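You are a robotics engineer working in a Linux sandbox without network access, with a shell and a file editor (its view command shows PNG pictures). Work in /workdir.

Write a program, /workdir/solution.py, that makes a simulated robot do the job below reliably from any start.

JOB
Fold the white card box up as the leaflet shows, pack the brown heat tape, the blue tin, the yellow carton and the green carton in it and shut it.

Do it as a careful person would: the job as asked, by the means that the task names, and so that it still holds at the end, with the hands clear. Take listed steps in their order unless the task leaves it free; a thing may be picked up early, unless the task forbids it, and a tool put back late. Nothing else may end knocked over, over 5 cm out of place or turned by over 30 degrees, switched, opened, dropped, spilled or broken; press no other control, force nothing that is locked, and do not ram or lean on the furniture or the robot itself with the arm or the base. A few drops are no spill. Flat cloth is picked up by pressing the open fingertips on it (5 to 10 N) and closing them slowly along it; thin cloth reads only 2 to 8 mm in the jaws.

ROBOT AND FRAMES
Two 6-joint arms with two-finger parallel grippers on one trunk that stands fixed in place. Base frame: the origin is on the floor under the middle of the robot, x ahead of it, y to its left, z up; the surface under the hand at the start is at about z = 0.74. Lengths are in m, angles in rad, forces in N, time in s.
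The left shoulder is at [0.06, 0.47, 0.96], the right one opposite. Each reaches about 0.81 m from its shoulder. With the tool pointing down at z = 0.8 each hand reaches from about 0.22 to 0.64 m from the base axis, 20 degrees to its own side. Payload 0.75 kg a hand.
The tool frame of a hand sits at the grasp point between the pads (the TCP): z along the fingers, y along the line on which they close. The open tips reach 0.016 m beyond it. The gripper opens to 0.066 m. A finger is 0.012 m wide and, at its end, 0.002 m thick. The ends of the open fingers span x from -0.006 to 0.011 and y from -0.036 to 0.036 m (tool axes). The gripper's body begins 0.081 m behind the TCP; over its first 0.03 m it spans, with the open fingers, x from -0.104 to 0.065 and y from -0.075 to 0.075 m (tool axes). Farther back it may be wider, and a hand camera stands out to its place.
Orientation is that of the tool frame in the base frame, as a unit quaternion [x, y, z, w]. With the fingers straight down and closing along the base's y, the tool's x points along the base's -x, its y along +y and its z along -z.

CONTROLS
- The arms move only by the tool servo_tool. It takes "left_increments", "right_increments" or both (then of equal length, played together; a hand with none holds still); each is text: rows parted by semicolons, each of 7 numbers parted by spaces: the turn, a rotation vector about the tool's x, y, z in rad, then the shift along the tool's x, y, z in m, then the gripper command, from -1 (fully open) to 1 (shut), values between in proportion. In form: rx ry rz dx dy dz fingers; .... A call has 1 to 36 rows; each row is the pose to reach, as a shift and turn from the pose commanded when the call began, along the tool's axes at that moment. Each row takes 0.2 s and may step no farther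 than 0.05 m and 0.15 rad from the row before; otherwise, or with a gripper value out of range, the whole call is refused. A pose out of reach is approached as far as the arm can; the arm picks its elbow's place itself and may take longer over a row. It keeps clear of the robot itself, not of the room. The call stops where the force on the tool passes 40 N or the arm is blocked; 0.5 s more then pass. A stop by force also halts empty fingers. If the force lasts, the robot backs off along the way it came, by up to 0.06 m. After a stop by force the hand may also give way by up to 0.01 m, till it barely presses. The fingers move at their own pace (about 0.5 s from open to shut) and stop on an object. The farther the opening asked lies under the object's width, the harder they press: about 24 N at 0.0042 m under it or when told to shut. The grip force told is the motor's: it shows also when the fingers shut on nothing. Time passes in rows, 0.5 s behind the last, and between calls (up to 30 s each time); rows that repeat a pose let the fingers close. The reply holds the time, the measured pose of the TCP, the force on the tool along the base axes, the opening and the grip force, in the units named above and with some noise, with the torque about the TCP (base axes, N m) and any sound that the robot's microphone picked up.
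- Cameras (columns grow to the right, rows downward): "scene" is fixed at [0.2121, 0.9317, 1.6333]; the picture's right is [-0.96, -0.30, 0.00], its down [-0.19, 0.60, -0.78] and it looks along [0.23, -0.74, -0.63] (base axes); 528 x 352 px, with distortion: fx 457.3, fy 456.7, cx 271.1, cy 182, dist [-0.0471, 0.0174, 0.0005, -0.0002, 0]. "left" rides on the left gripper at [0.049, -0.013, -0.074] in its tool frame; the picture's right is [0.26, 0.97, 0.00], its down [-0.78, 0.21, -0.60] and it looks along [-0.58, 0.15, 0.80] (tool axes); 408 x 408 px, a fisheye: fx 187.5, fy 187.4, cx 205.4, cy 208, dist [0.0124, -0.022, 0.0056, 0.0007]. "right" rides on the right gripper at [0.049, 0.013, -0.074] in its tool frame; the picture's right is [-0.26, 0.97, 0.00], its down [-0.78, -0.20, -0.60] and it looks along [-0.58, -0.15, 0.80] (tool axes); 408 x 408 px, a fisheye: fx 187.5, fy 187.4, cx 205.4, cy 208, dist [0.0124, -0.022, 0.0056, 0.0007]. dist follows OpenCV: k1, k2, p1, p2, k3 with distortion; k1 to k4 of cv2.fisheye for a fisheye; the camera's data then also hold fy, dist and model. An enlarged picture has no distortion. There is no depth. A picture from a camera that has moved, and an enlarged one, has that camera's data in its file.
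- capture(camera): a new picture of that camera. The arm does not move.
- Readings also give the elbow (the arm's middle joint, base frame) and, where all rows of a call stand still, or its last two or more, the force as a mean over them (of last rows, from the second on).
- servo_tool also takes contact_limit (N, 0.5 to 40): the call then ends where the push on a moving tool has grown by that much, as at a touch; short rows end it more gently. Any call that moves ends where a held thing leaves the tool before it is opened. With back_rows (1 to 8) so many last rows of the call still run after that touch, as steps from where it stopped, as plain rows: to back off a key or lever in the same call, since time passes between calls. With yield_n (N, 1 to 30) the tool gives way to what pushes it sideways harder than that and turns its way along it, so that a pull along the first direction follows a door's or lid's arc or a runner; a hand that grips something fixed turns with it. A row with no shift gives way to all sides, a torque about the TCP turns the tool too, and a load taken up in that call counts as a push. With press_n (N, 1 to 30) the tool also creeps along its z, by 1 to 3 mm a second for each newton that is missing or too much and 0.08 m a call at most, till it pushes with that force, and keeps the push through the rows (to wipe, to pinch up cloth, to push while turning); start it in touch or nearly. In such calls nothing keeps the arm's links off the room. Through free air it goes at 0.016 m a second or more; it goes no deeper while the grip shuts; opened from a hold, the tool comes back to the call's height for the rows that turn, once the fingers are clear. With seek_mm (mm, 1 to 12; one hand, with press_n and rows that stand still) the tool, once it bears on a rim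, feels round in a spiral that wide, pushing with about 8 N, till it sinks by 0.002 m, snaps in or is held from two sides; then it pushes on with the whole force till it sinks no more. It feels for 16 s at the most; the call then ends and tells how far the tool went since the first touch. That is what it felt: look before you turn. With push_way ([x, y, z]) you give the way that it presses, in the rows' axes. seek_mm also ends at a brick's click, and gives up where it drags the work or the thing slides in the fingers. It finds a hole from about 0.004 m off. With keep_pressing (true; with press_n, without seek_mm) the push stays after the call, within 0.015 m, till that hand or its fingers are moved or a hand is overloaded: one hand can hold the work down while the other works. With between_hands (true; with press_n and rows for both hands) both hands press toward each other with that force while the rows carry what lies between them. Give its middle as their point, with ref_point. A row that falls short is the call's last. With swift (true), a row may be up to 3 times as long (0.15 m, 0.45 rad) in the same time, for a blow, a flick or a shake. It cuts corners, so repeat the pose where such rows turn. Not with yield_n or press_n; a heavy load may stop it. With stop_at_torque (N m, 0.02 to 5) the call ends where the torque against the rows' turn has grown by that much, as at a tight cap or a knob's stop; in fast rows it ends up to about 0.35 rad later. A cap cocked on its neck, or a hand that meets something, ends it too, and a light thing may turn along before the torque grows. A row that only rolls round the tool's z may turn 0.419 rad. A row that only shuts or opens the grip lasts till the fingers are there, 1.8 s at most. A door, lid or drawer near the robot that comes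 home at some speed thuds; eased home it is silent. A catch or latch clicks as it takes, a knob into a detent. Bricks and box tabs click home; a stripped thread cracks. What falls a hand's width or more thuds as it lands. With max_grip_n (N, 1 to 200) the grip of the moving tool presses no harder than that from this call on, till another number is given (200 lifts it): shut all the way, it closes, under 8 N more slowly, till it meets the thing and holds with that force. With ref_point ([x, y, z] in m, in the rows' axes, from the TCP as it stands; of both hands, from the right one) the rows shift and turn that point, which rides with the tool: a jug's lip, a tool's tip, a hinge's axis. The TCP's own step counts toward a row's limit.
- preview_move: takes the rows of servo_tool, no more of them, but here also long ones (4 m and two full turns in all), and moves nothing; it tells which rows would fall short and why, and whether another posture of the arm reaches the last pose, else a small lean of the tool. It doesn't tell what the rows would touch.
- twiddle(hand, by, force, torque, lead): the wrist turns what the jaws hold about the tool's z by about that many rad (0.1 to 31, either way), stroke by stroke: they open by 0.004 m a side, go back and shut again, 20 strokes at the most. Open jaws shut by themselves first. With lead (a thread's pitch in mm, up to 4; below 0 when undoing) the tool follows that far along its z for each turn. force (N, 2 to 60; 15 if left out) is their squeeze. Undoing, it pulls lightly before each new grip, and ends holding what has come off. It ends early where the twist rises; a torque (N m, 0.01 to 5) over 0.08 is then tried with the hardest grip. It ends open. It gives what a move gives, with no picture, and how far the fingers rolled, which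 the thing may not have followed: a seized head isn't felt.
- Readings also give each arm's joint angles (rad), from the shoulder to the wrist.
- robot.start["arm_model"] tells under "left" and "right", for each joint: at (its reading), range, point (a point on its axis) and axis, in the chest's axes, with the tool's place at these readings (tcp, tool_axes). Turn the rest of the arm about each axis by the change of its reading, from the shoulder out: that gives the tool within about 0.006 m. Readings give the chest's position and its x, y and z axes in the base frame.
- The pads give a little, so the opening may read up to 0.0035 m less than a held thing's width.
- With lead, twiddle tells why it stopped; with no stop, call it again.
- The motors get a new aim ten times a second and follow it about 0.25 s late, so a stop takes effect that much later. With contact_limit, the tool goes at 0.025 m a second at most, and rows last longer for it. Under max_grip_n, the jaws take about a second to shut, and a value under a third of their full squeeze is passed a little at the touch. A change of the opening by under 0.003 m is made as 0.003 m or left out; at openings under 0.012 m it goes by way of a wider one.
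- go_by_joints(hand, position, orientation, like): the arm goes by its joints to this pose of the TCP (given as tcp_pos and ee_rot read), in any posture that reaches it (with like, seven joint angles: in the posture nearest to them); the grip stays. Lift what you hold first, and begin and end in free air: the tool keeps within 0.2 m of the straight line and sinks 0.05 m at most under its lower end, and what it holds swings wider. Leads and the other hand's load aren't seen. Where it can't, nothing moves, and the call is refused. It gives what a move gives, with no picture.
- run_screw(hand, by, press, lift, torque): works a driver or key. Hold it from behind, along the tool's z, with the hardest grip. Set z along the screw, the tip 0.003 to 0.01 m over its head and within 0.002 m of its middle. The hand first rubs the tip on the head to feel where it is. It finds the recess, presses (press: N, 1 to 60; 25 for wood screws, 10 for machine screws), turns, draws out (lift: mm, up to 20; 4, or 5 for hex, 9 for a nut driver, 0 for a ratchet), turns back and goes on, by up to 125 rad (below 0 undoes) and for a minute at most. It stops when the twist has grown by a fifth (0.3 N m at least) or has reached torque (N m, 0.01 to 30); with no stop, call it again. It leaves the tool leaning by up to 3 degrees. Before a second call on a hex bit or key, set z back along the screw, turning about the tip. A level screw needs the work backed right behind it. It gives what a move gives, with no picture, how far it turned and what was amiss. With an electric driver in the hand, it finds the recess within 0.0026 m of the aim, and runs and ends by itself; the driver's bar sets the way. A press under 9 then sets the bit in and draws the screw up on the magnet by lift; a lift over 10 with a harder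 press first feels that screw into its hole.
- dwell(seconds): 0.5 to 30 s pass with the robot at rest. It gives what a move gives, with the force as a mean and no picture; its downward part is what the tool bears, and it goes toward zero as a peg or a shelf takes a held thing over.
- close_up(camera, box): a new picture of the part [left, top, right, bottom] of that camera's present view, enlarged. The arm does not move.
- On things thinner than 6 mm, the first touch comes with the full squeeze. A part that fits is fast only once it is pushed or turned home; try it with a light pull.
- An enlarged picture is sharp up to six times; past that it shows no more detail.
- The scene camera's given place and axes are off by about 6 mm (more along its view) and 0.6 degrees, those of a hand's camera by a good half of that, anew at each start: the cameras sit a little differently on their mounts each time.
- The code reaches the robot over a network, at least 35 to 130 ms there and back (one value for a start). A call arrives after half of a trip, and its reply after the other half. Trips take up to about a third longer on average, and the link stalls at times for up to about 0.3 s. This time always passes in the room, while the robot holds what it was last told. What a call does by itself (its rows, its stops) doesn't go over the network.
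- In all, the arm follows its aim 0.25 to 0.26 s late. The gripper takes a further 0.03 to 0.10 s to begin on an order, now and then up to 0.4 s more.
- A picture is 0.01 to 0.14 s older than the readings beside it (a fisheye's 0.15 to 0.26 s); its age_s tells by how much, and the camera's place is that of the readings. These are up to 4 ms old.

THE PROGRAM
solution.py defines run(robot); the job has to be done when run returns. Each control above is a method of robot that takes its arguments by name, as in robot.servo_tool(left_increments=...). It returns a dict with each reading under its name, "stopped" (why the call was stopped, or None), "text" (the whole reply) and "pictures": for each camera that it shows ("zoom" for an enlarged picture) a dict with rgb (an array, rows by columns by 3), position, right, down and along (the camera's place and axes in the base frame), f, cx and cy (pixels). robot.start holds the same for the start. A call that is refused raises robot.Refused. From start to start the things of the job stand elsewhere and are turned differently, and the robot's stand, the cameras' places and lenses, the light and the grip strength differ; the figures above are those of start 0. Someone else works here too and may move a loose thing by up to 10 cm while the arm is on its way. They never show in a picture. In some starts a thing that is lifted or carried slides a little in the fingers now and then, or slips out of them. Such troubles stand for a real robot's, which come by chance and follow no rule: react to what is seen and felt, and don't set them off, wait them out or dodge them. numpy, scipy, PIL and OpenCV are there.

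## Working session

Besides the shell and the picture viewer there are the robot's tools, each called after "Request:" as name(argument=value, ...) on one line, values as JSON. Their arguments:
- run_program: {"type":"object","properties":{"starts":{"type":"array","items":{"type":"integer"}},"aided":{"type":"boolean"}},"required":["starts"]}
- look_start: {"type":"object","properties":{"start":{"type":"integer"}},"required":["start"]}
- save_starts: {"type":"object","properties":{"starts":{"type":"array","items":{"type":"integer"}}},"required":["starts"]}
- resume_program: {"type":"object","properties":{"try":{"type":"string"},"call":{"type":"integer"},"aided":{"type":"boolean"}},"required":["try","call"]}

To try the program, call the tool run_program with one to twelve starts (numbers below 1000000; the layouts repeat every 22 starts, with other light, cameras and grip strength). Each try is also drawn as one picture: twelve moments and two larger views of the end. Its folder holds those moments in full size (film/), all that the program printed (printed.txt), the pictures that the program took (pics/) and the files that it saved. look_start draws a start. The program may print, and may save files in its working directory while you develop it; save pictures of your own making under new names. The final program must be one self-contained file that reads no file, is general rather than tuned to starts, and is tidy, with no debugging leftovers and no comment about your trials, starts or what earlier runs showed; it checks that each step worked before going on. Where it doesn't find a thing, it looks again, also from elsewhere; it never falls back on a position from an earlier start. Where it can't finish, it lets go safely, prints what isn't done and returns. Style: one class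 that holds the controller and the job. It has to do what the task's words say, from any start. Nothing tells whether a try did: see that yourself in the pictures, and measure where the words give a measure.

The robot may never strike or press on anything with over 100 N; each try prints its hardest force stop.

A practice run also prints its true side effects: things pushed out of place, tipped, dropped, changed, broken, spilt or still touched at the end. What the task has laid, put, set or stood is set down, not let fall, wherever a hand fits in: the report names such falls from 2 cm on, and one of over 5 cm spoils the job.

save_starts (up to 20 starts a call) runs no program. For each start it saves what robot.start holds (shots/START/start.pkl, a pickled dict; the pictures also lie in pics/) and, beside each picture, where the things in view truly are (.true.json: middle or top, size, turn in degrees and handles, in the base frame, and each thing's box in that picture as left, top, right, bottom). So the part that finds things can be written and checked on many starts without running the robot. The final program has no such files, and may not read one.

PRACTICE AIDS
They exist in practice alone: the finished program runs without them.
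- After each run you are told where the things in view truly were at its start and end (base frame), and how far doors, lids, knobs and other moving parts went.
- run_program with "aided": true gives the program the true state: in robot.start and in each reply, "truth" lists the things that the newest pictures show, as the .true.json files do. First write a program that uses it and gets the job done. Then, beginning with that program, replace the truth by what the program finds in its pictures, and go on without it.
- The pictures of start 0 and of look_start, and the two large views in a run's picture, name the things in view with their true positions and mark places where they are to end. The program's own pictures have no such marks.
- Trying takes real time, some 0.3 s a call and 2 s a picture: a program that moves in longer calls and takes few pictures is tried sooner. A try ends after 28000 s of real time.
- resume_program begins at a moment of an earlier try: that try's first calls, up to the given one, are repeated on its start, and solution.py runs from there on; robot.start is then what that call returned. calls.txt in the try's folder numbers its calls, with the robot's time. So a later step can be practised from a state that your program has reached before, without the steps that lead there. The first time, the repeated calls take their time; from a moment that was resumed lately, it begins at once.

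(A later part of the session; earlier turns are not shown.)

Request:
run_program(starts=[0,1,2,3,4,8,13,18], aided=true)

```text
start 0: the program ran to its end; ended at 796 s after 263 calls; force stops 0; side effects: none; picture: runs/067_start0/film.png
truly, at the start (base frame, m): white card box middle [0.398, 0.046, 0.741], turned 152.0 degrees; brown heat tape middle [0.617, 0.249, 0.748], turned -152.0 degrees; white card box inside top [0.397, 0.044, 0.743], turned 152.0 degrees; blue tin middle [0.586, 0.148, 0.748], turned -76.0 degrees; yellow carton middle [0.558, -0.007, 0.748], turned 86.0 degrees; green carton middle [0.551, -0.087, 0.748], turned -101.0 degrees; white card box right front ear middle [0.351, 0.174, 0.741], turned to 0.0 degrees (shut 90.0, open 0.0); white card box right lid wing middle [0.235, -0.07, 0.741], turned to 0.0 degrees (shut 90.0, open 0.0); white card box lid middle [0.316, -0.11, 0.741], turned to -0.0 degrees (shut 90.0, open 0.0); white card box right back ear middle [0.267, 0.013, 0.741], turned to 0.0 degrees (shut 90.0, open 0.0); white card box back wall middle [0.356, -0.035, 0.741], turned to -0.0 degrees (shut 90.0, open 0.0); white card box lid flap middle [0.279, -0.182, 0.741], turned to 0.0 degrees (shut 90.0, open 0.0); white card box inner wall middle [0.461, 0.166, 0.741], turned to 0.0 degrees (shut 90.0, open 0.0); white card box wall top middle [0.45, 0.146, 0.741], turned to 0.0 degrees (shut 90.0, open 0.0); white card box front wall middle [0.44, 0.126, 0.741], turned to -0.0 degrees (shut 90.0, open 0.0); white card box right side middle [0.309, 0.093, 0.741], turned to 0.0 degrees (shut 90.0, open 0.0)
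truly, at the end (base frame, m): white card box middle [0.398, 0.046, 0.741], turned 152.0 degrees; brown heat tape middle [0.617, 0.249, 0.748], turned -152.0 degrees; white card box inside top [0.397, 0.044, 0.743], turned 152.0 degrees; blue tin middle [0.586, 0.148, 0.748], turned -76.0 degrees; yellow carton middle [0.558, -0.007, 0.748], turned 86.0 degrees; green carton middle [0.551, -0.087, 0.748], turned -101.0 degrees; folded pink t-shirt middle [0.451, 0.444, 0.771], turned -89.0 degrees; folded grey t-shirt middle [0.448, 0.447, 0.75], turned -91.0 degrees; white card box left side middle [0.487, -0.001, 0.741], turned to 0.0 degrees (shut 90.0, open 0.0); white card box left back ear middle [0.445, -0.08, 0.741], turned to 0.0 degrees (shut 90.0, open 0.0); white card box left front ear middle [0.529, 0.081, 0.741], turned to 0.0 degrees (shut 90.0, open 0.0); white card box back wall middle [0.356, -0.035, 0.741], turned to -0.0 degrees (shut 90.0, open 0.0); white card box right front ear middle [0.351, 0.174, 0.741], turned to 0.0 degrees (shut 90.0, open 0.0); white card box left lid wing middle [0.396, -0.155, 0.741], turned to 0.0 degrees (shut 90.0, open 0.0); white card box front wall middle [0.44, 0.126, 0.741], turned to -0.0 degrees (shut 90.0, open 0.0); white card box inner wall middle [0.461, 0.166, 0.741], turned to 0.0 degrees (shut 90.0, open 0.0)
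truly, parts that move: white card box right front ear turns from 90 (shut) to 0 (open) degrees: 0 at the start, 0 to 0 on the way, 0 at the end; white card box right lid wing turns from 90 (shut) to 0 (open) degrees: 0 at the start, 0 to 0 on the way, 0 at the end; white card box lid turns from 90 (shut) to 0 (open) degrees: -0 at the start, -0 to -0 on the way, -0 at the end; white card box right back ear turns from 90 (shut) to 0 (open) degrees: 0 at the start, 0 to 0 on the way, 0 at the end; white card box back wall turns from 90 (shut) to 0 (open) degrees: -0 at the start, -0 to -0 on the way, -0 at the end; white card box lid flap turns from 90 (shut) to 0 (open) degrees: 0 at the start, 0 to 0 on the way, 0 at the end; white card box inner wall turns from 90 (shut) to 0 (open) degrees: 0 at the start, 0 to 0 on the way, 0 at the end; white card box wall top turns from 90 (shut) to 0 (open) degrees: 0 at the start, 0 to 0 on the way, 0 at the end
setting the brown heat tape aside: it has been moved
setting the brown heat tape aside: it has been moved
setting the brown heat tape aside: a move fell short
setting the brown heat tape aside: a move fell short
setting the brown heat tape aside: it has been moved
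setting the brown heat tape aside: it has been moved
setting the brown heat tape aside: it has been moved
setting the brown heat tape aside: it has been moved
FAIL stage 0 Trouble('setting the brown heat tape aside did not work')

start 1: the program ran to its end; ended at 894 s after 462 calls; force stops 0; side effects: none; picture: runs/067_start1/film.png
truly, at the start (base frame, m): white card box middle [0.35, 0.114, 0.741], turned 151.0 degrees; brown heat tape middle [0.553, 0.242, 0.748], turned -51.0 degrees; white card box inside top [0.35, 0.113, 0.743], turned 151.0 degrees; blue tin middle [0.555, 0.134, 0.748], turned 142.0 degrees; yellow carton middle [0.472, -0.051, 0.748], turned -15.0 degrees; green carton middle [0.47, -0.153, 0.748], turned 83.0 degrees; white card box left lid wing middle [0.343, -0.086, 0.741], turned to 0.0 degrees (shut 90.0, open 0.0); white card box left back ear middle [0.394, -0.013, 0.741], turned to 0.0 degrees (shut 90.0, open 0.0); white card box lid middle [0.265, -0.04, 0.741], turned to -0.0 degrees (shut 90.0, open 0.0); white card box lid flap middle [0.225, -0.11, 0.741], turned to 0.0 degrees (shut 90.0, open 0.0); white card box back wall middle [0.306, 0.035, 0.741], turned to -0.0 degrees (shut 90.0, open 0.0); brass thumb nut middle [0.275, -0.263, 0.773], turned -90.0 degrees; white card box inner wall middle [0.416, 0.232, 0.741], turned to 0.0 degrees (shut 90.0, open 0.0); folded pink t-shirt middle [0.401, 0.444, 0.771], turned -89.0 degrees; white card box wall top middle [0.405, 0.213, 0.741], turned to 0.0 degrees (shut 90.0, open 0.0); white card box front wall middle [0.395, 0.194, 0.741], turned to -0.0 degrees (shut 90.0, open 0.0)
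truly, at the end (base frame, m): white card box middle [0.379, 0.072, 0.741], turned 174.0 degrees; white card box inside top [0.379, 0.07, 0.743], turned 174.0 degrees; yellow carton middle [0.347, 0.043, 0.751], turned 84.0 degrees; green carton middle [0.408, 0.039, 0.751], turned 84.0 degrees; folded pink t-shirt middle [0.401, 0.444, 0.771], turned -89.0 degrees; foam ring middle [0.393, -0.385, 0.768], turned -90.0 degrees; foam ring middle [0.317, -0.385, 0.768], turned -90.0 degrees; folded grey t-shirt middle [0.398, 0.448, 0.75], turned -91.0 degrees; large sealer lid middle [0.406, -0.385, 0.752], turned to 180.0 degrees (shut 0.0, open 180.0); large vacuum sealer middle [0.303, -0.385, 0.758], turned -90.0 degrees; brass thumb nut middle [0.275, -0.263, 0.773], turned -90.0 degrees; new heater bar middle [0.503, -0.385, 0.746], turned -90.0 degrees; new rubber strip middle [0.548, -0.385, 0.747], turned -90.0 degrees; brass thumb nut middle [0.275, -0.507, 0.773], turned -90.0 degrees; white card box wall top middle [0.385, 0.14, 0.78], turned to 88.2 degrees (shut 90.0, open 0.0); white card box front wall middle [0.386, 0.143, 0.761], turned to 89.2 degrees (shut 90.0, open 0.0)
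truly, parts that move: white card box left lid wing turns from 90 (shut) to 0 (open) degrees: 0 at the start, 0 to 172 on the way, 93.9 at the end; white card box left back ear turns from 90 (shut) to 0 (open) degrees: 0 at the start, -37 to 164.9 on the way, 89.2 at the end; white card box lid turns from 90 (shut) to 0 (open) degrees: -0 at the start, -0.2 to 93.4 on the way, 93.4 at the end; white card box lid flap turns from 90 (shut) to 0 (open) degrees: 0 at the start, 0 to 134.5 on the way, 85.8 at the end; white card box back wall turns from 90 (shut) to 0 (open) degrees: -0 at the start, -0.4 to 91.2 on the way, 86.7 at the end; white card box inner wall turns from 90 (shut) to 0 (open) degrees: 0 at the start, -0.2 to 110.2 on the way, 90.7 at the end; white card box wall top turns from 90 (shut) to 0 (open) degrees: 0 at the start, -0.1 to 97.8 on the way, 88.2 at the end; white card box front wall turns from 90 (shut) to 0 (open) degrees: -0 at the start, -0.2 to 90.7 on the way, 89.2 at the end

start 2: the program ran to its end; ended at 275 s after 148 calls; force stops 0; side effects: none; picture: runs/067_start2/film.png
truly, at the start (base frame, m): white card box middle [0.352, 0.134, 0.741], turned 164.0 degrees; brown heat tape middle [0.574, 0.191, 0.748], turned -129.0 degrees; white card box inside top [0.352, 0.132, 0.743], turned 164.0 degrees; blue tin middle [0.549, 0.085, 0.748], turned -55.0 degrees; yellow carton middle [0.557, -0.015, 0.748], turned -149.0 degrees; green carton middle [0.562, -0.1, 0.748], turned 28.0 degrees; white card box front wall middle [0.377, 0.221, 0.741], turned to -0.0 degrees (shut 90.0, open 0.0); white card box wall top middle [0.384, 0.243, 0.741], turned to 0.0 degrees (shut 90.0, open 0.0); white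 card box inner wall middle [0.39, 0.264, 0.741], turned to 0.0 degrees (shut 90.0, open 0.0); white card box right front ear middle [0.281, 0.25, 0.741], turned to 0.0 degrees (shut 90.0, open 0.0); brass thumb nut middle [0.275, -0.507, 0.773], turned -90.0 degrees; white card box right side middle [0.256, 0.162, 0.741], turned to 0.0 degrees (shut 90.0, open 0.0); white card box left front ear middle [0.474, 0.194, 0.741], turned to 0.0 degrees (shut 90.0, open 0.0); white card box left side middle [0.449, 0.106, 0.741], turned to 0.0 degrees (shut 90.0, open 0.0); white card box back wall middle [0.327, 0.047, 0.741], turned to -0.0 degrees (shut 90.0, open 0.0); white card box right back ear middle [0.231, 0.075, 0.741], turned to 0.0 degrees (shut 90.0, open 0.0)
truly, at the end (base frame, m): white card box middle [0.334, 0.07, 0.741], turned -173.0 degrees; brown heat tape middle [0.574, 0.191, 0.748], turned -129.0 degrees; white card box inside top [0.334, 0.069, 0.743], turned -173.0 degrees; blue tin middle [0.549, 0.085, 0.748], turned -55.0 degrees; yellow carton middle [0.557, -0.015, 0.748], turned -149.0 degrees; green carton middle [0.562, -0.1, 0.748], turned 28.0 degrees; white card box left side middle [0.434, 0.082, 0.742], turned to 0.0 degrees (shut 90.0, open 0.0); white card box left front ear middle [0.423, 0.173, 0.742], turned to 0.6 degrees (shut 90.0, open 0.0); white card box front wall middle [0.323, 0.161, 0.742], turned to 0.5 degrees (shut 90.0, open 0.0); foam ring middle [0.393, -0.385, 0.768], turned -90.0 degrees; white card box wall top middle [0.321, 0.183, 0.742], turned to -0.0 degrees (shut 90.0, open 0.0); white card box left back ear middle [0.444, -0.007, 0.742], turned to 0.5 degrees (shut 90.0, open 0.0); large sealer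 lid middle [0.406, -0.385, 0.752], turned to 180.0 degrees (shut 0.0, open 180.0); foam ring middle [0.317, -0.385, 0.768], turned -90.0 degrees; white card box inner wall middle [0.318, 0.205, 0.742], turned to -0.0 degrees (shut 90.0, open 0.0); large vacuum sealer middle [0.303, -0.385, 0.758], turned -90.0 degrees
truly, parts that move: white card box front wall turns from 90 (shut) to 0 (open) degrees: -0 at the start, -0 to 0.6 on the way, 0.5 at the end; white card box wall top turns from 90 (shut) to 0 (open) degrees: 0 at the start, 0 to 0 on the way, -0 at the end; white card box inner wall turns from 90 (shut) to 0 (open) degrees: 0 at the start, 0 to 0 on the way, -0 at the end; white card box right front ear turns from 90 (shut) to 0 (open) degrees: 0 at the start, -61.7 to 0.2 on the way, -32.9 at the end; white card box right side turns from 90 (shut) to 0 (open) degrees: 0 at the start, 0 to 155.2 on the way, 92.2 at the end; white card box left front ear turns from 90 (shut) to 0 (open) degrees: 0 at the start, 0 to 0.6 on the way, 0.6 at the end; white card box left side turns from 90 (shut) to 0 (open) degrees: 0 at the start, 0 to 1.2 on the way, 0 at the end; white card box back wall turns from 90 (shut) to 0 (open) degrees: -0 at the start, -0 to 0.3 on the way, -0 at the end
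FAIL stage 1 Trouble('lifting the side+ panel did not work')

start 3: the program ran to its end; ended at 620 s after 325 calls; force stops 0; side effects: spares box lid is still touched; picture: runs/067_start3/film.png
truly, at the start (base frame, m): white card box middle [0.328, 0.158, 0.741], turned -169.0 degrees; brown heat tape middle [0.544, 0.257, 0.748], turned -73.0 degrees; white card box inside top [0.328, 0.157, 0.743], turned -169.0 degrees; blue tin middle [0.514, 0.136, 0.748], turned -29.0 degrees; yellow carton middle [0.548, 0.042, 0.748], turned 96.0 degrees; green carton middle [0.522, -0.09, 0.748], turned 74.0 degrees; white card box left front ear middle [0.408, 0.268, 0.741], turned to 0.0 degrees (shut 90.0, open 0.0); white card box front wall middle [0.31, 0.247, 0.741], turned to -0.0 degrees (shut 90.0, open 0.0); white card box left side middle [0.426, 0.178, 0.741], turned to 0.0 degrees (shut 90.0, open 0.0); white card box wall top middle [0.305, 0.269, 0.741], turned to 0.0 degrees (shut 90.0, open 0.0); white card box inner wall middle [0.301, 0.291, 0.741], turned to 0.0 degrees (shut 90.0, open 0.0); white card box left back ear middle [0.444, 0.09, 0.741], turned to 0.0 degrees (shut 90.0, open 0.0); white card box right front ear middle [0.211, 0.228, 0.741], turned to -0.0 degrees (shut 90.0, open 0.0); white card box back wall middle [0.346, 0.069, 0.741], turned to -0.0 degrees (shut 90.0, open 0.0); folded pink t-shirt middle [0.401, 0.444, 0.771], turned -89.0 degrees; white card box right side middle [0.229, 0.138, 0.741], turned to 0.0 degrees (shut 90.0, open 0.0)
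truly, at the end (base frame, m): white card box middle [0.371, 0.095, 0.742], turned 177.0 degrees; brown heat tape middle [0.544, 0.257, 0.748], turned -73.0 degrees; blue tin middle [0.549, 0.138, 0.748], turned -29.0 degrees; yellow carton middle [0.548, 0.042, 0.748], turned 96.0 degrees; green carton middle [0.538, -0.09, 0.748], turned 74.0 degrees; white card box back wall middle [0.366, 0.005, 0.741], turned to -0.3 degrees (shut 90.0, open 0.0); white card box lid middle [0.361, -0.081, 0.741], turned to 0.3 degrees (shut 90.0, open 0.0); white card box left lid wing middle [0.444, -0.088, 0.754], turned to 63.7 degrees (shut 90.0, open 0.0); white card box right back ear middle [0.307, 0.031, 0.761], turned to 89.6 degrees (shut 90.0, open 0.0); white card box left back ear middle [0.426, 0.024, 0.76], turned to 88.8 degrees (shut 90.0, open 0.0); white card box right lid wing middle [0.285, -0.079, 0.755], turned to 93.7 degrees (shut 90.0, open 0.0); white card box lid flap middle [0.357, -0.161, 0.742], turned to 0.6 degrees (shut 90.0, open 0.0); white card box right side middle [0.289, 0.1, 0.761], turned to 88.9 degrees (shut 90.0, open 0.0); white card box left side middle [0.452, 0.091, 0.761], turned to 91.9 degrees (shut 90.0, open 0.0); white card box inner wall middle [0.375, 0.16, 0.761], turned to 88.3 degrees (shut 90.0, open 0.0); white card box wall top middle [0.375, 0.164, 0.78], turned to 90.6 degrees (shut 90.0, open 0.0)
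truly, parts that move: white card box left front ear turns from 90 (shut) to 0 (open) degrees: 0 at the start, -69.7 to 161.9 on the way, 89.5 at the end; white card box front wall turns from 90 (shut) to 0 (open) degrees: -0 at the start, -0.2 to 90.7 on the way, 89.2 at the end; white card box left side turns from 90 (shut) to 0 (open) degrees: 0 at the start, 0 to 157.8 on the way, 91.9 at the end; white card box wall top turns from 90 (shut) to 0 (open) degrees: 0 at the start, 0 to 97.7 on the way, 90.6 at the end; white card box inner wall turns from 90 (shut) to 0 (open) degrees: 0 at the start, 0 to 109.7 on the way, 88.3 at the end; white card box left back ear turns from 90 (shut) to 0 (open) degrees: 0 at the start, -69.6 to 162.3 on the way, 88.8 at the end; white card box right front ear turns from 90 (shut) to 0 (open) degrees: -0 at the start, -42.4 to 164.4 on the way, 89.5 at the end; white card box back wall turns from 90 (shut) to 0 (open) degrees: -0 at the start, -0.3 to 0.7 on the way, -0.3 at the end
FAIL stage 4 Trouble('folding the wing+ panel did not work')

start 4: the program ran to its end; ended at 737 s after 347 calls; force stops 1, the hardest at 40 N; side effects: none; picture: runs/067_start4/film.png
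truly, at the start (base frame, m): white card box middle [0.348, 0.102, 0.741], turned 172.0 degrees; brown heat tape middle [0.591, 0.277, 0.748], turned 94.0 degrees; white card box inside top [0.348, 0.1, 0.743], turned 172.0 degrees; blue tin middle [0.525, -0.137, 0.748], turned 83.0 degrees; yellow carton middle [0.534, 0.057, 0.748], turned 42.0 degrees; green carton middle [0.511, -0.023, 0.748], turned -4.0 degrees; white card box lid flap middle [0.312, -0.153, 0.741], turned to 0.0 degrees (shut 90.0, open 0.0); white card box lid middle [0.324, -0.073, 0.741], turned to 0.0 degrees (shut 90.0, open 0.0); white card box left lid wing middle [0.414, -0.088, 0.741], turned to 0.0 degrees (shut 90.0, open 0.0); brass thumb nut middle [0.275, -0.263, 0.773], turned -90.0 degrees; white card box right lid wing middle [0.233, -0.062, 0.741], turned to 0.0 degrees (shut 90.0, open 0.0); white card box back wall middle [0.336, 0.012, 0.741], turned to -0.0 degrees (shut 90.0, open 0.0); white card box left back ear middle [0.435, -0.001, 0.741], turned to 0.0 degrees (shut 90.0, open 0.0); white card box right back ear middle [0.236, 0.027, 0.741], turned to 0.0 degrees (shut 90.0, open 0.0); white card box inner wall middle [0.367, 0.236, 0.741], turned to 0.0 degrees (shut 90.0, open 0.0); white card box wall top middle [0.364, 0.214, 0.741], turned to 0.0 degrees (shut 90.0, open 0.0)
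truly, at the end (base frame, m): white card box middle [0.37, 0.113, 0.742], turned -179.0 degrees; brown heat tape middle [0.591, 0.277, 0.748], turned 94.0 degrees; white card box inside top [0.37, 0.111, 0.743], turned -179.0 degrees; blue tin middle [0.525, -0.137, 0.748], turned 83.0 degrees; yellow carton middle [0.534, 0.057, 0.748], turned 42.0 degrees; green carton middle [0.585, -0.053, 0.748], turned -4.0 degrees; white card box right lid wing middle [0.283, -0.068, 0.742], turned to 0.3 degrees (shut 90.0, open 0.0); white card box lid middle [0.374, -0.064, 0.741], turned to 0.0 degrees (shut 90.0, open 0.0); white card box lid flap middle [0.376, -0.145, 0.742], turned to 0.4 degrees (shut 90.0, open 0.0); folded pink t-shirt middle [0.401, 0.444, 0.771], turned -89.0 degrees; white card box right back ear middle [0.312, 0.044, 0.761], turned to 91.0 degrees (shut 90.0, open 0.0); folded grey t-shirt middle [0.398, 0.447, 0.75], turned -91.0 degrees; white card box back wall middle [0.372, 0.022, 0.742], turned to -0.0 degrees (shut 90.0, open 0.0); brass thumb nut middle [0.275, -0.263, 0.773], turned -90.0 degrees; white card box left lid wing middle [0.465, -0.064, 0.742], turned to 0.4 degrees (shut 90.0, open 0.0); white card box left back ear middle [0.432, 0.045, 0.76], turned to 89.2 degrees (shut 90.0, open 0.0)
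truly, parts that move: white card box lid flap turns from 90 (shut) to 0 (open) degrees: 0 at the start, 0 to 0.4 on the way, 0.4 at the end; white card box lid turns from 90 (shut) to 0 (open) degrees: 0 at the start, -0.2 to 0.3 on the way, 0 at the end; white card box left lid wing turns from 90 (shut) to 0 (open) degrees: 0 at the start, 0 to 0.5 on the way, 0.4 at the end; white card box right lid wing turns from 90 (shut) to 0 (open) degrees: 0 at the start, 0 to 0.7 on the way, 0.3 at the end; white card box back wall turns from 90 (shut) to 0 (open) degrees: -0 at the start, -0.2 to 1.5 on the way, -0 at the end; white card box left back ear turns from 90 (shut) to 0 (open) degrees: 0 at the start, -62.4 to 163.7 on the way, 89.2 at the end; white card box right back ear turns from 90 (shut) to 0 (open) degrees: 0 at the start, -29.3 to 166.5 on the way, 91 at the end; white card box inner wall turns from 90 (shut) to 0 (open) degrees: 0 at the start, -0.3 to 110.3 on the way, 89 at the end
folding the back ear-: a move fell short
sliding the box: stopped in row 4 (left hand): the force on the tool passed its limit at 40 N (the readings are from after the stop); the commanded pose is now the measured one
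FAIL stage 4 Trouble('lifting the wing- panel did not work')

start 8: the program ran to its end; ended at 561 s after 295 calls; force stops 0; side effects: spares box lid is still touched; picture: runs/067_start8/film.png
truly, at the start (base frame, m): white card box middle [0.435, 0.117, 0.741], turned 156.0 degrees; brown heat tape middle [0.598, 0.202, 0.748], turned -114.0 degrees; white card box inside top [0.435, 0.116, 0.743], turned 156.0 degrees; blue tin middle [0.609, 0.037, 0.748], turned 74.0 degrees; yellow carton middle [0.551, -0.046, 0.748], turned -96.0 degrees; green carton middle [0.657, -0.188, 0.748], turned -66.0 degrees; white card box right side middle [0.343, 0.159, 0.741], turned to 0.0 degrees (shut 90.0, open 0.0); white card box right back ear middle [0.307, 0.076, 0.741], turned to 0.0 degrees (shut 90.0, open 0.0); white card box right front ear middle [0.381, 0.242, 0.741], turned to 0.0 degrees (shut 90.0, open 0.0); white card box lid flap middle [0.33, -0.117, 0.741], turned to 0.0 degrees (shut 90.0, open 0.0); white card box back wall middle [0.398, 0.035, 0.741], turned to -0.0 degrees (shut 90.0, open 0.0); white card box lid middle [0.363, -0.043, 0.741], turned to 0.0 degrees (shut 90.0, open 0.0); brass thumb nut middle [0.325, -0.313, 0.773], turned -90.0 degrees; white card box right lid wing middle [0.279, -0.008, 0.741], turned to 0.0 degrees (shut 90.0, open 0.0); white card box front wall middle [0.473, 0.2, 0.741], turned to -0.0 degrees (shut 90.0, open 0.0); white card box left lid wing middle [0.445, -0.083, 0.741], turned to 0.0 degrees (shut 90.0, open 0.0)
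truly, at the end (base frame, m): white card box middle [0.391, 0.097, 0.742], turned 177.0 degrees; brown heat tape middle [0.598, 0.202, 0.748], turned -114.0 degrees; white card box inside top [0.391, 0.096, 0.743], turned 177.0 degrees; blue tin middle [0.609, 0.037, 0.748], turned 74.0 degrees; yellow carton middle [0.551, -0.046, 0.748], turned -96.0 degrees; green carton middle [0.657, -0.188, 0.748], turned -66.0 degrees; white card box back wall middle [0.386, 0.007, 0.741], turned to -0.2 degrees (shut 90.0, open 0.0); white card box lid middle [0.382, -0.079, 0.741], turned to 0.3 degrees (shut 90.0, open 0.0); white card box left lid wing middle [0.462, -0.085, 0.755], turned to 77.3 degrees (shut 90.0, open 0.0); white card box right back ear middle [0.327, 0.032, 0.761], turned to 89.4 degrees (shut 90.0, open 0.0); white card box left back ear middle [0.447, 0.026, 0.761], turned to 88.3 degrees (shut 90.0, open 0.0); white card box right lid wing middle [0.307, -0.078, 0.755], turned to 96.0 degrees (shut 90.0, open 0.0); white card box lid flap middle [0.378, -0.16, 0.742], turned to 0.5 degrees (shut 90.0, open 0.0); white card box right side middle [0.309, 0.101, 0.761], turned to 88.8 degrees (shut 90.0, open 0.0); white card box left side middle [0.472, 0.093, 0.761], turned to 88.8 degrees (shut 90.0, open 0.0); white card box inner wall middle [0.394, 0.162, 0.761], turned to 89.2 degrees (shut 90.0, open 0.0)
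truly, parts that move: white card box right side turns from 90 (shut) to 0 (open) degrees: 0 at the start, 0 to 147.2 on the way, 88.8 at the end; white card box right back ear turns from 90 (shut) to 0 (open) degrees: 0 at the start, -31.6 to 163.8 on the way, 89.4 at the end; white card box right front ear turns from 90 (shut) to 0 (open) degrees: 0 at the start, -31.7 to 166.9 on the way, 89.5 at the end; white card box lid flap turns from 90 (shut) to 0 (open) degrees: 0 at the start, 0 to 0.5 on the way, 0.5 at the end; white card box back wall turns from 90 (shut) to 0 (open) degrees: -0 at the start, -0.3 to 1 on the way, -0.2 at the end; white card box lid turns from 90 (shut) to 0 (open) degrees: 0 at the start, -0.2 to 0.3 on the way, 0.3 at the end; white card box right lid wing turns from 90 (shut) to 0 (open) degrees: 0 at the start, 0 to 172 on the way, 96 at the end; white card box front wall turns from 90 (shut) to 0 (open) degrees: -0 at the start, -0.2 to 90.8 on the way, 89.2 at the end
FAIL stage 4 Trouble('folding the wing+ panel did not work')

start 13: the program ran to its end; ended at 366 s after 186 calls; force stops 2, the hardest at 40 N; side effects: none; picture: runs/067_start13/film.png
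truly, at the start (base frame, m): white card box middle [0.352, 0.128, 0.741], turned 172.0 degrees; brown heat tape middle [0.521, 0.224, 0.748], turned 13.0 degrees; white card box inside top [0.352, 0.126, 0.743], turned 172.0 degrees; blue tin middle [0.553, 0.105, 0.748], turned -129.0 degrees; yellow carton middle [0.51, -0.017, 0.748], turned 174.0 degrees; green carton middle [0.525, -0.091, 0.748], turned -91.0 degrees; white card box lid flap middle [0.318, -0.127, 0.741], turned to 0.0 degrees (shut 90.0, open 0.0); white card box lid middle [0.328, -0.047, 0.741], turned to 0.0 degrees (shut 90.0, open 0.0); white card box left lid wing middle [0.418, -0.061, 0.741], turned to 0.0 degrees (shut 90.0, open 0.0); white card box right lid wing middle [0.238, -0.037, 0.741], turned to 0.0 degrees (shut 90.0, open 0.0); brass thumb nut middle [0.275, -0.313, 0.773], turned -90.0 degrees; white card box back wall middle [0.34, 0.038, 0.741], turned to -0.0 degrees (shut 90.0, open 0.0); white card box left back ear middle [0.44, 0.025, 0.741], turned to 0.0 degrees (shut 90.0, open 0.0); white card box right back ear middle [0.241, 0.053, 0.741], turned to 0.0 degrees (shut 90.0, open 0.0); white card box front wall middle [0.365, 0.218, 0.741], turned to -0.0 degrees (shut 90.0, open 0.0); white card box wall top middle [0.368, 0.24, 0.741], turned to 0.0 degrees (shut 90.0, open 0.0)
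truly, at the end (base frame, m): white card box middle [0.371, 0.057, 0.742], turned 177.0 degrees; brown heat tape middle [0.521, 0.224, 0.748], turned 13.0 degrees; white card box inside top [0.371, 0.055, 0.743], turned 177.0 degrees; blue tin middle [0.553, 0.105, 0.748], turned -129.0 degrees; yellow carton middle [0.534, -0.02, 0.748], turned 174.0 degrees; green carton middle [0.525, -0.091, 0.748], turned -91.0 degrees; folded pink t-shirt middle [0.401, 0.394, 0.771], turned -89.0 degrees; folded grey t-shirt middle [0.398, 0.397, 0.75], turned -91.0 degrees; brass thumb nut middle [0.275, -0.313, 0.773], turned -90.0 degrees; foam ring middle [0.393, -0.435, 0.768], turned -90.0 degrees; foam ring middle [0.317, -0.435, 0.768], turned -90.0 degrees; large sealer lid middle [0.406, -0.435, 0.752], turned to 180.0 degrees (shut 0.0, open 180.0); large vacuum sealer middle [0.303, -0.435, 0.758], turned -90.0 degrees; white card box lid flap middle [0.357, -0.2, 0.742], turned to 0.4 degrees (shut 90.0, open 0.0); new heater bar middle [0.503, -0.435, 0.746], turned -90.0 degrees; new rubber strip middle [0.548, -0.435, 0.747], turned -90.0 degrees
truly, parts that move: white card box lid flap turns from 90 (shut) to 0 (open) degrees: 0 at the start, 0 to 0.4 on the way, 0.4 at the end; white card box lid turns from 90 (shut) to 0 (open) degrees: 0 at the start, -0.2 to 0 on the way, 0 at the end; white card box left lid wing turns from 90 (shut) to 0 (open) degrees: 0 at the start, 0 to 0.4 on the way, 0.4 at the end; white card box right lid wing turns from 90 (shut) to 0 (open) degrees: 0 at the start, 0 to 0.4 on the way, 0.4 at the end; white card box back wall turns from 90 (shut) to 0 (open) degrees: -0 at the start, -0.3 to 0.2 on the way, -0 at the end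; white card box left back ear turns from 90 (shut) to 0 (open) degrees: 0 at the start, 0 to 0.6 on the way, 0.6 at the end; white card box right back ear turns from 90 (shut) to 0 (open) degrees: 0 at the start, -27.9 to 0.4 on the way, -12.5 at the end; white card box front wall turns from 90 (shut) to 0 (open) degrees: -0 at the start, -0 to 0.3 on the way, 0.1 at the end
lifting the side+ panel: a move fell short
lifting the side+ panel: stopped in row 2 (left hand): the force on the tool passed its limit at 40 N (the readings are from after the stop); the commanded pose is now the measured one
lifting the side+ panel: a move fell short
sliding the box: stopped in row 4 (left hand): the force on the tool passed its limit at 40 N (the readings are from after the stop); the commanded pose is now the measured one
FAIL stage 1 Trouble('lifting the side+ panel did not work')

start 18: the program ran to its end; ended at 306 s after 164 calls; force stops 0; side effects: none; picture: runs/067_start18/film.png
truly, at the start (base frame, m): white card box middle [0.318, 0.023, 0.741], turned -174.0 degrees; brown heat tape middle [0.543, 0.113, 0.748], turned 85.0 degrees; white card box inside top [0.318, 0.021, 0.743], turned -174.0 degrees; blue tin middle [0.547, -0.08, 0.748], turned -9.0 degrees; yellow carton middle [0.498, 0.007, 0.748], turned 21.0 degrees; green carton middle [0.493, -0.179, 0.748], turned 95.0 degrees; white card box lid middle [0.337, -0.152, 0.741], turned to 0.0 degrees (shut 90.0, open 0.0); white card box back wall middle [0.328, -0.067, 0.741], turned to -0.0 degrees (shut 90.0, open 0.0); white card box right lid wing middle [0.247, -0.165, 0.741], turned to 0.0 degrees (shut 90.0, open 0.0); white card box lid flap middle [0.346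, -0.233, 0.741], turned to 0.0 degrees (shut 90.0, open 0.0); white card box left lid wing middle [0.428, -0.145, 0.741], turned to 0.0 degrees (shut 90.0, open 0.0); white card box right back ear middle [0.228, -0.077, 0.741], turned to 0.0 degrees (shut 90.0, open 0.0); white card box front wall middle [0.308, 0.113, 0.741], turned to -0.0 degrees (shut 90.0, open 0.0); white card box wall top middle [0.306, 0.135, 0.741], turned to 0.0 degrees (shut 90.0, open 0.0); white card box right front ear middle [0.208, 0.103, 0.741], turned to 0.0 degrees (shut 90.0, open 0.0); white card box inner wall middle [0.304, 0.157, 0.741], turned to 0.0 degrees (shut 90.0, open 0.0)
truly, at the end (base frame, m): white card box middle [0.318, 0.052, 0.741], turned -171.0 degrees; brown heat tape middle [0.543, 0.113, 0.748], turned 85.0 degrees; white card box inside top [0.318, 0.05, 0.743], turned -171.0 degrees; blue tin middle [0.547, -0.08, 0.748], turned -9.0 degrees; yellow carton middle [0.541, 0.007, 0.748], turned 21.0 degrees; green carton middle [0.517, -0.183, 0.748], turned 95.0 degrees; white card box left side middle [0.417, 0.068, 0.743], turned to 4.2 degrees (shut 90.0, open 0.0); white card box left front ear middle [0.402, 0.159, 0.743], turned to 0.5 degrees (shut 90.0, open 0.0); white card box front wall middle [0.303, 0.142, 0.742], turned to 0.8 degrees (shut 90.0, open 0.0); white card box wall top middle [0.3, 0.164, 0.742], turned to -0.0 degrees (shut 90.0, open 0.0); white card box left back ear middle [0.432, -0.02, 0.743], turned to 0.5 degrees (shut 90.0, open 0.0); white card box inner wall middle [0.296, 0.185, 0.742], turned to -0.0 degrees (shut 90.0, open 0.0); foam ring middle [0.343, -0.435, 0.768], turned -90.0 degrees; white card box back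 wall middle [0.333, -0.037, 0.742], turned to 0.1 degrees (shut 90.0, open 0.0); large sealer lid middle [0.356, -0.435, 0.752], turned to 180.0 degrees (shut 0.0, open 180.0); white card box right side middle [0.237, 0.039, 0.761], turned to 86.3 degrees (shut 90.0, open 0.0)
truly, parts that move: white card box lid turns from 90 (shut) to 0 (open) degrees: 0 at the start, 0 to 0 on the way, -0 at the end; white card box back wall turns from 90 (shut) to 0 (open) degrees: -0 at the start, -0 to 0.2 on the way, 0.1 at the end; white card box right lid wing turns from 90 (shut) to 0 (open) degrees: 0 at the start, 0 to 0.3 on the way, 0.3 at the end; white card box lid flap turns from 90 (shut) to 0 (open) degrees: 0 at the start, 0 to 0.2 on the way, 0.2 at the end; white card box left lid wing turns from 90 (shut) to 0 (open) degrees: 0 at the start, 0 to 0.2 on the way, 0.2 at the end; white card box right back ear turns from 90 (shut) to 0 (open) degrees: 0 at the start, -33.9 to 0.3 on the way, -15.3 at the end; white card box front wall turns from 90 (shut) to 0 (open) degrees: -0 at the start, -0 to 0.8 on the way, 0.8 at the end; white card box wall top turns from 90 (shut) to 0 (open) degrees: 0 at the start, 0 to 0 on the way, -0 at the end
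FAIL stage 1 Trouble('lifting the side+ panel did not work')
```

```bash
cd /workdir
for s in 2 18; do echo "== $s"; grep -n "squeezed\|top \|stroke\|lever_up" runs/067_start$s/log.txt | cut -d: -f2- | cut -c1-110 | head -44; done
```

```text
== 2
#45 lever_up l 372 67 -5.0 fit 0.97/242 (T+7 +1 +1)
   #48 squeezed l w 44.5(46.1)/16N miss [ 0.3  2.6 -1.2] F [-5  3 21]
   #49 top l w 37.8(43.2)/8N miss [-2.7  2.3 -3.3] F [-12   7  25]
#52 stroke l 377 66 -5.6 fit 0.97/218 (T+7 +0 +1) | side- 13
#78 lever_up l 382 69 -5.9 fit 0.96/158 (T+5 +0 +1)
   #81 squeezed l w 40.0(46.1)/6N miss [ 0.7  3.1 -1.0] F [ 7 -5 11]
   #82 top l w 35.8(43.2)/0N miss [-2.9  5.3 -3.3] F [ 5 -4 10]
#85 stroke l 376 70 -4.7 fit 0.96/151 (T+6 +0 +1)
   #88 squeezed l w 40.3(46.1)/6N miss [-0.1  4.1 -1.0] F [ 2 -1 11]
   #89 top l w 35.8(43.4)/0N miss [-3.0  5.4 -3.3] F [ 3 -3 11]
#92 stroke l 370 71 -4.1 fit 0.95/152 (T+6 +0 +0)
   #95 squeezed l w 39.5(46.1)/6N miss [ 0.3  3.3 -1.0] F [ 6 -4 12]
   #96 top l w 36.7(43.4)/0N miss [-2.5  5.0 -3.0] F [ 4 -3 11]
#99 stroke l 364 72 -3.0 fit 0.96/151 (T+5 +0 +1)
   #102 squeezed l w 39.8(46.1)/6N miss [ 1.0  3.1 -0.9] F [ 5 -3 12]
   #103 top l w 35.3(43.4)/0N miss [-2.1  4.7 -3.4] F [ 2 -3 10]
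#106 stroke l 359 72 -1.8 fit 0.96/151 (T+6 +0 +1)
   #109 squeezed l w 39.8(46.1)/6N miss [ 0.2  3.5 -1.1] F [ 4 -3 11]
   #110 top l w 35.3(43.2)/0N miss [-2.3  4.7 -3.3] F [ 4 -4  9]
#113 stroke l 354 72 -0.9 fit 0.96/151 (T+5 +0 +1)
   #116 squeezed l w 40.3(46.1)/6N miss [ 0.2  3.8 -1.0] F [ 5 -3 11]
   #117 top l w 35.6(43.2)/0N miss [-2.2  4.7 -3.3] F [ 1 -1 11]
#120 stroke l 348 72 0.5 fit 0.97/151 (T+6 +0 +1)
   #123 squeezed l w 39.8(46.1)/6N miss [ 0.1  3.7 -0.8] F [ 8 -5 10]
   #124 top l w 35.0(43.4)/0N miss [-2.2  4.7 -3.2] F [ 4 -2  8]
#127 stroke l 343 72 1.7 fit 0.96/151 (T+6 +0 +0)
   #130 squeezed l w 40.3(46.1)/6N miss [-0.2  4.3 -1.0] F [ 2 -1 11]
   #131 top l w 35.0(43.4)/0N miss [-2.3  5.4 -3.5] F [ 3 -2 11]
#134 stroke l 338 71 3.1 fit 0.96/152 (T+6 +0 +1)
   #137 squeezed l w 39.5(46.1)/5N miss [ 0.8  3.8 -0.9] F [ 7 -6 10]
   #138 top l w 35.3(43.4)/0N miss [-1.3  5.0 -3.4] F [ 3 -2 10]
#141 stroke l 334 71 4.9 fit 0.96/152 (T+5 +0 +1)
   #144 squeezed l w 39.5(46.1)/5N miss [-0.2  3.1 -1.0] F [ 6 -5 10]
   #145 top l w 35.3(43.2)/0N miss [-1.7  4.4 -3.1] F [ 3 -3  9]
#148 stroke l 328 70 6.2 fit 0.96/152 (T+6 -0 +1)
    self.until(f'lifting the {names[-1]} panel', lambda: slope() > 8, stroke, names[-1:], tries=10)
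== 18
#63 lever_up l 365 60 -3.6 fit 0.97/237 (T+1 +1 +1)
   #66 squeezed l w 43.9(46.1)/15N miss [ 0.2  1.5 -1.2] F [-1  0 19]
   #67 top l w 33.0(43.2)/0N miss [ 3.1  1.3 -4.9] F [-8  5 22]
#70 stroke l 367 59 -4.0 fit 0.96/227 (T+1 +1 +1) | side- 6
   #73 squeezed l w 43.6(45.4)/15N miss [ 0.2  1.2 -1.3] F [ 0  1 19]
   #74 top l w 37.6(42.0)/8N miss [-2.8  0.6 -3.3] F [-13   8  26]
#77 stroke l 374 57 -5.1 fit 0.96/223 (T+1 +1 +1) | side- 17
#94 lever_up l 376 58 -5.3 fit 0.97/168 (T-1 +1 +0) | front ear- ~-17
   #97 squeezed l w 39.6(46.1)/6N miss [ 0.5  1.3 -0.8] F [13 -8 10]
   #98 top l w 35.0(43.2)/0N miss [-2.5  3.5 -3.3] F [ 5 -5 10]
#101 stroke l 370 58 -3.8 fit 0.97/155 (T-0 +1 +1)
   #104 squeezed l w 39.6(46.1)/6N miss [ 0.6  1.9 -1.0] F [10 -5 10]
   #105 top l w 35.0(43.2)/0N miss [-2.7  3.7 -3.3] F [ 4 -3  9]
#108 stroke l 365 58 -2.6 fit 0.97/155 (T-1 +1 +1)
   #111 squeezed l w 39.9(46.0)/5N miss [-1.2  1.0 -1.1] F [-1  0 11]
   #112 top l w 35.6(43.2)/0N miss [-2.8  2.7 -3.0] F [ 5 -4 10]
#115 stroke l 359 58 -1.5 fit 0.97/156 (T-0 +1 +1)
   #118 squeezed l w 39.9(46.1)/6N miss [ 0.7  2.2 -1.2] F [ 4 -3 10]
   #119 top l w 35.3(43.4)/0N miss [-2.2  3.7 -3.5] F [ 4 -4 10]
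#122 stroke l 354 58 -0.4 fit 0.97/155 (T-1 +1 +0)
   #125 squeezed l w 40.3(46.1)/6N miss [-0.3  1.5 -1.0] F [ 1 -1 11]
   #126 top l w 36.0(43.2)/0N miss [-2.3  3.2 -3.2] F [ 4 -5 10]
#129 stroke l 349 58 0.9 fit 0.96/156 (T-1 -0 +0) | side+ 2
   #132 squeezed l w 39.9(46.0)/6N miss [ 0.8  2.2 -0.8] F [ 8 -6 12]
   #133 top l w 34.0(43.1)/0N miss [-0.7  4.8 -3.6] F [ 5 -4 11]
#136 stroke l 342 57 2.4 fit 0.97/155 (T+0 +0 +1) | side+ 3
   #139 squeezed l w 40.3(45.8)/5N miss [ 0.5  1.0 -0.9] F [ 6 -5 10]
   #140 top l w 34.0(42.7)/0N miss [-2.0  4.0 -3.7] F [ 4 -3 11]
#143 stroke l 335 56 4.0 fit 0.97/155 (T-0 +0 +1)
   #146 squeezed l w 38.9(45.6)/7N miss [ 0.4  1.0 -0.8] F [ 8 -6 11]
   #147 top l w 34.3(42.5)/0N miss [-1.2  3.8 -3.4] F [ 4 -4 11]
#150 stroke l 329 55 6.0 fit 0.97/154 (T-1 -0 +0)
   #153 squeezed l w 38.6(45.6)/4N miss [ 0.4  1.8 -1.0] F [ 4 -2 10]
   #154 top l w 33.7(42.5)/0N miss [ 0.1  3.9 -3.7] F [ 1  1 21]
#157 stroke l 324 54 7.3 fit 0.96/154 (T-1 +0 +1)
   #160 squeezed l w 39.3(45.6)/6N miss [ 0.5  1.5 -0.8] F [ 6 -5  9]
   #161 top l w 34.0(42.5)/0N miss [-0.0  3.8 -3.5] F [ 0  2 23]
#164 stroke l 319 52 8.8 fit 0.96/153 (T-1 -0 +0)
    self.until(f'lifting the {names[-1]} panel', lambda: slope() > 8, stroke, names[-1:], tries=10)
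```

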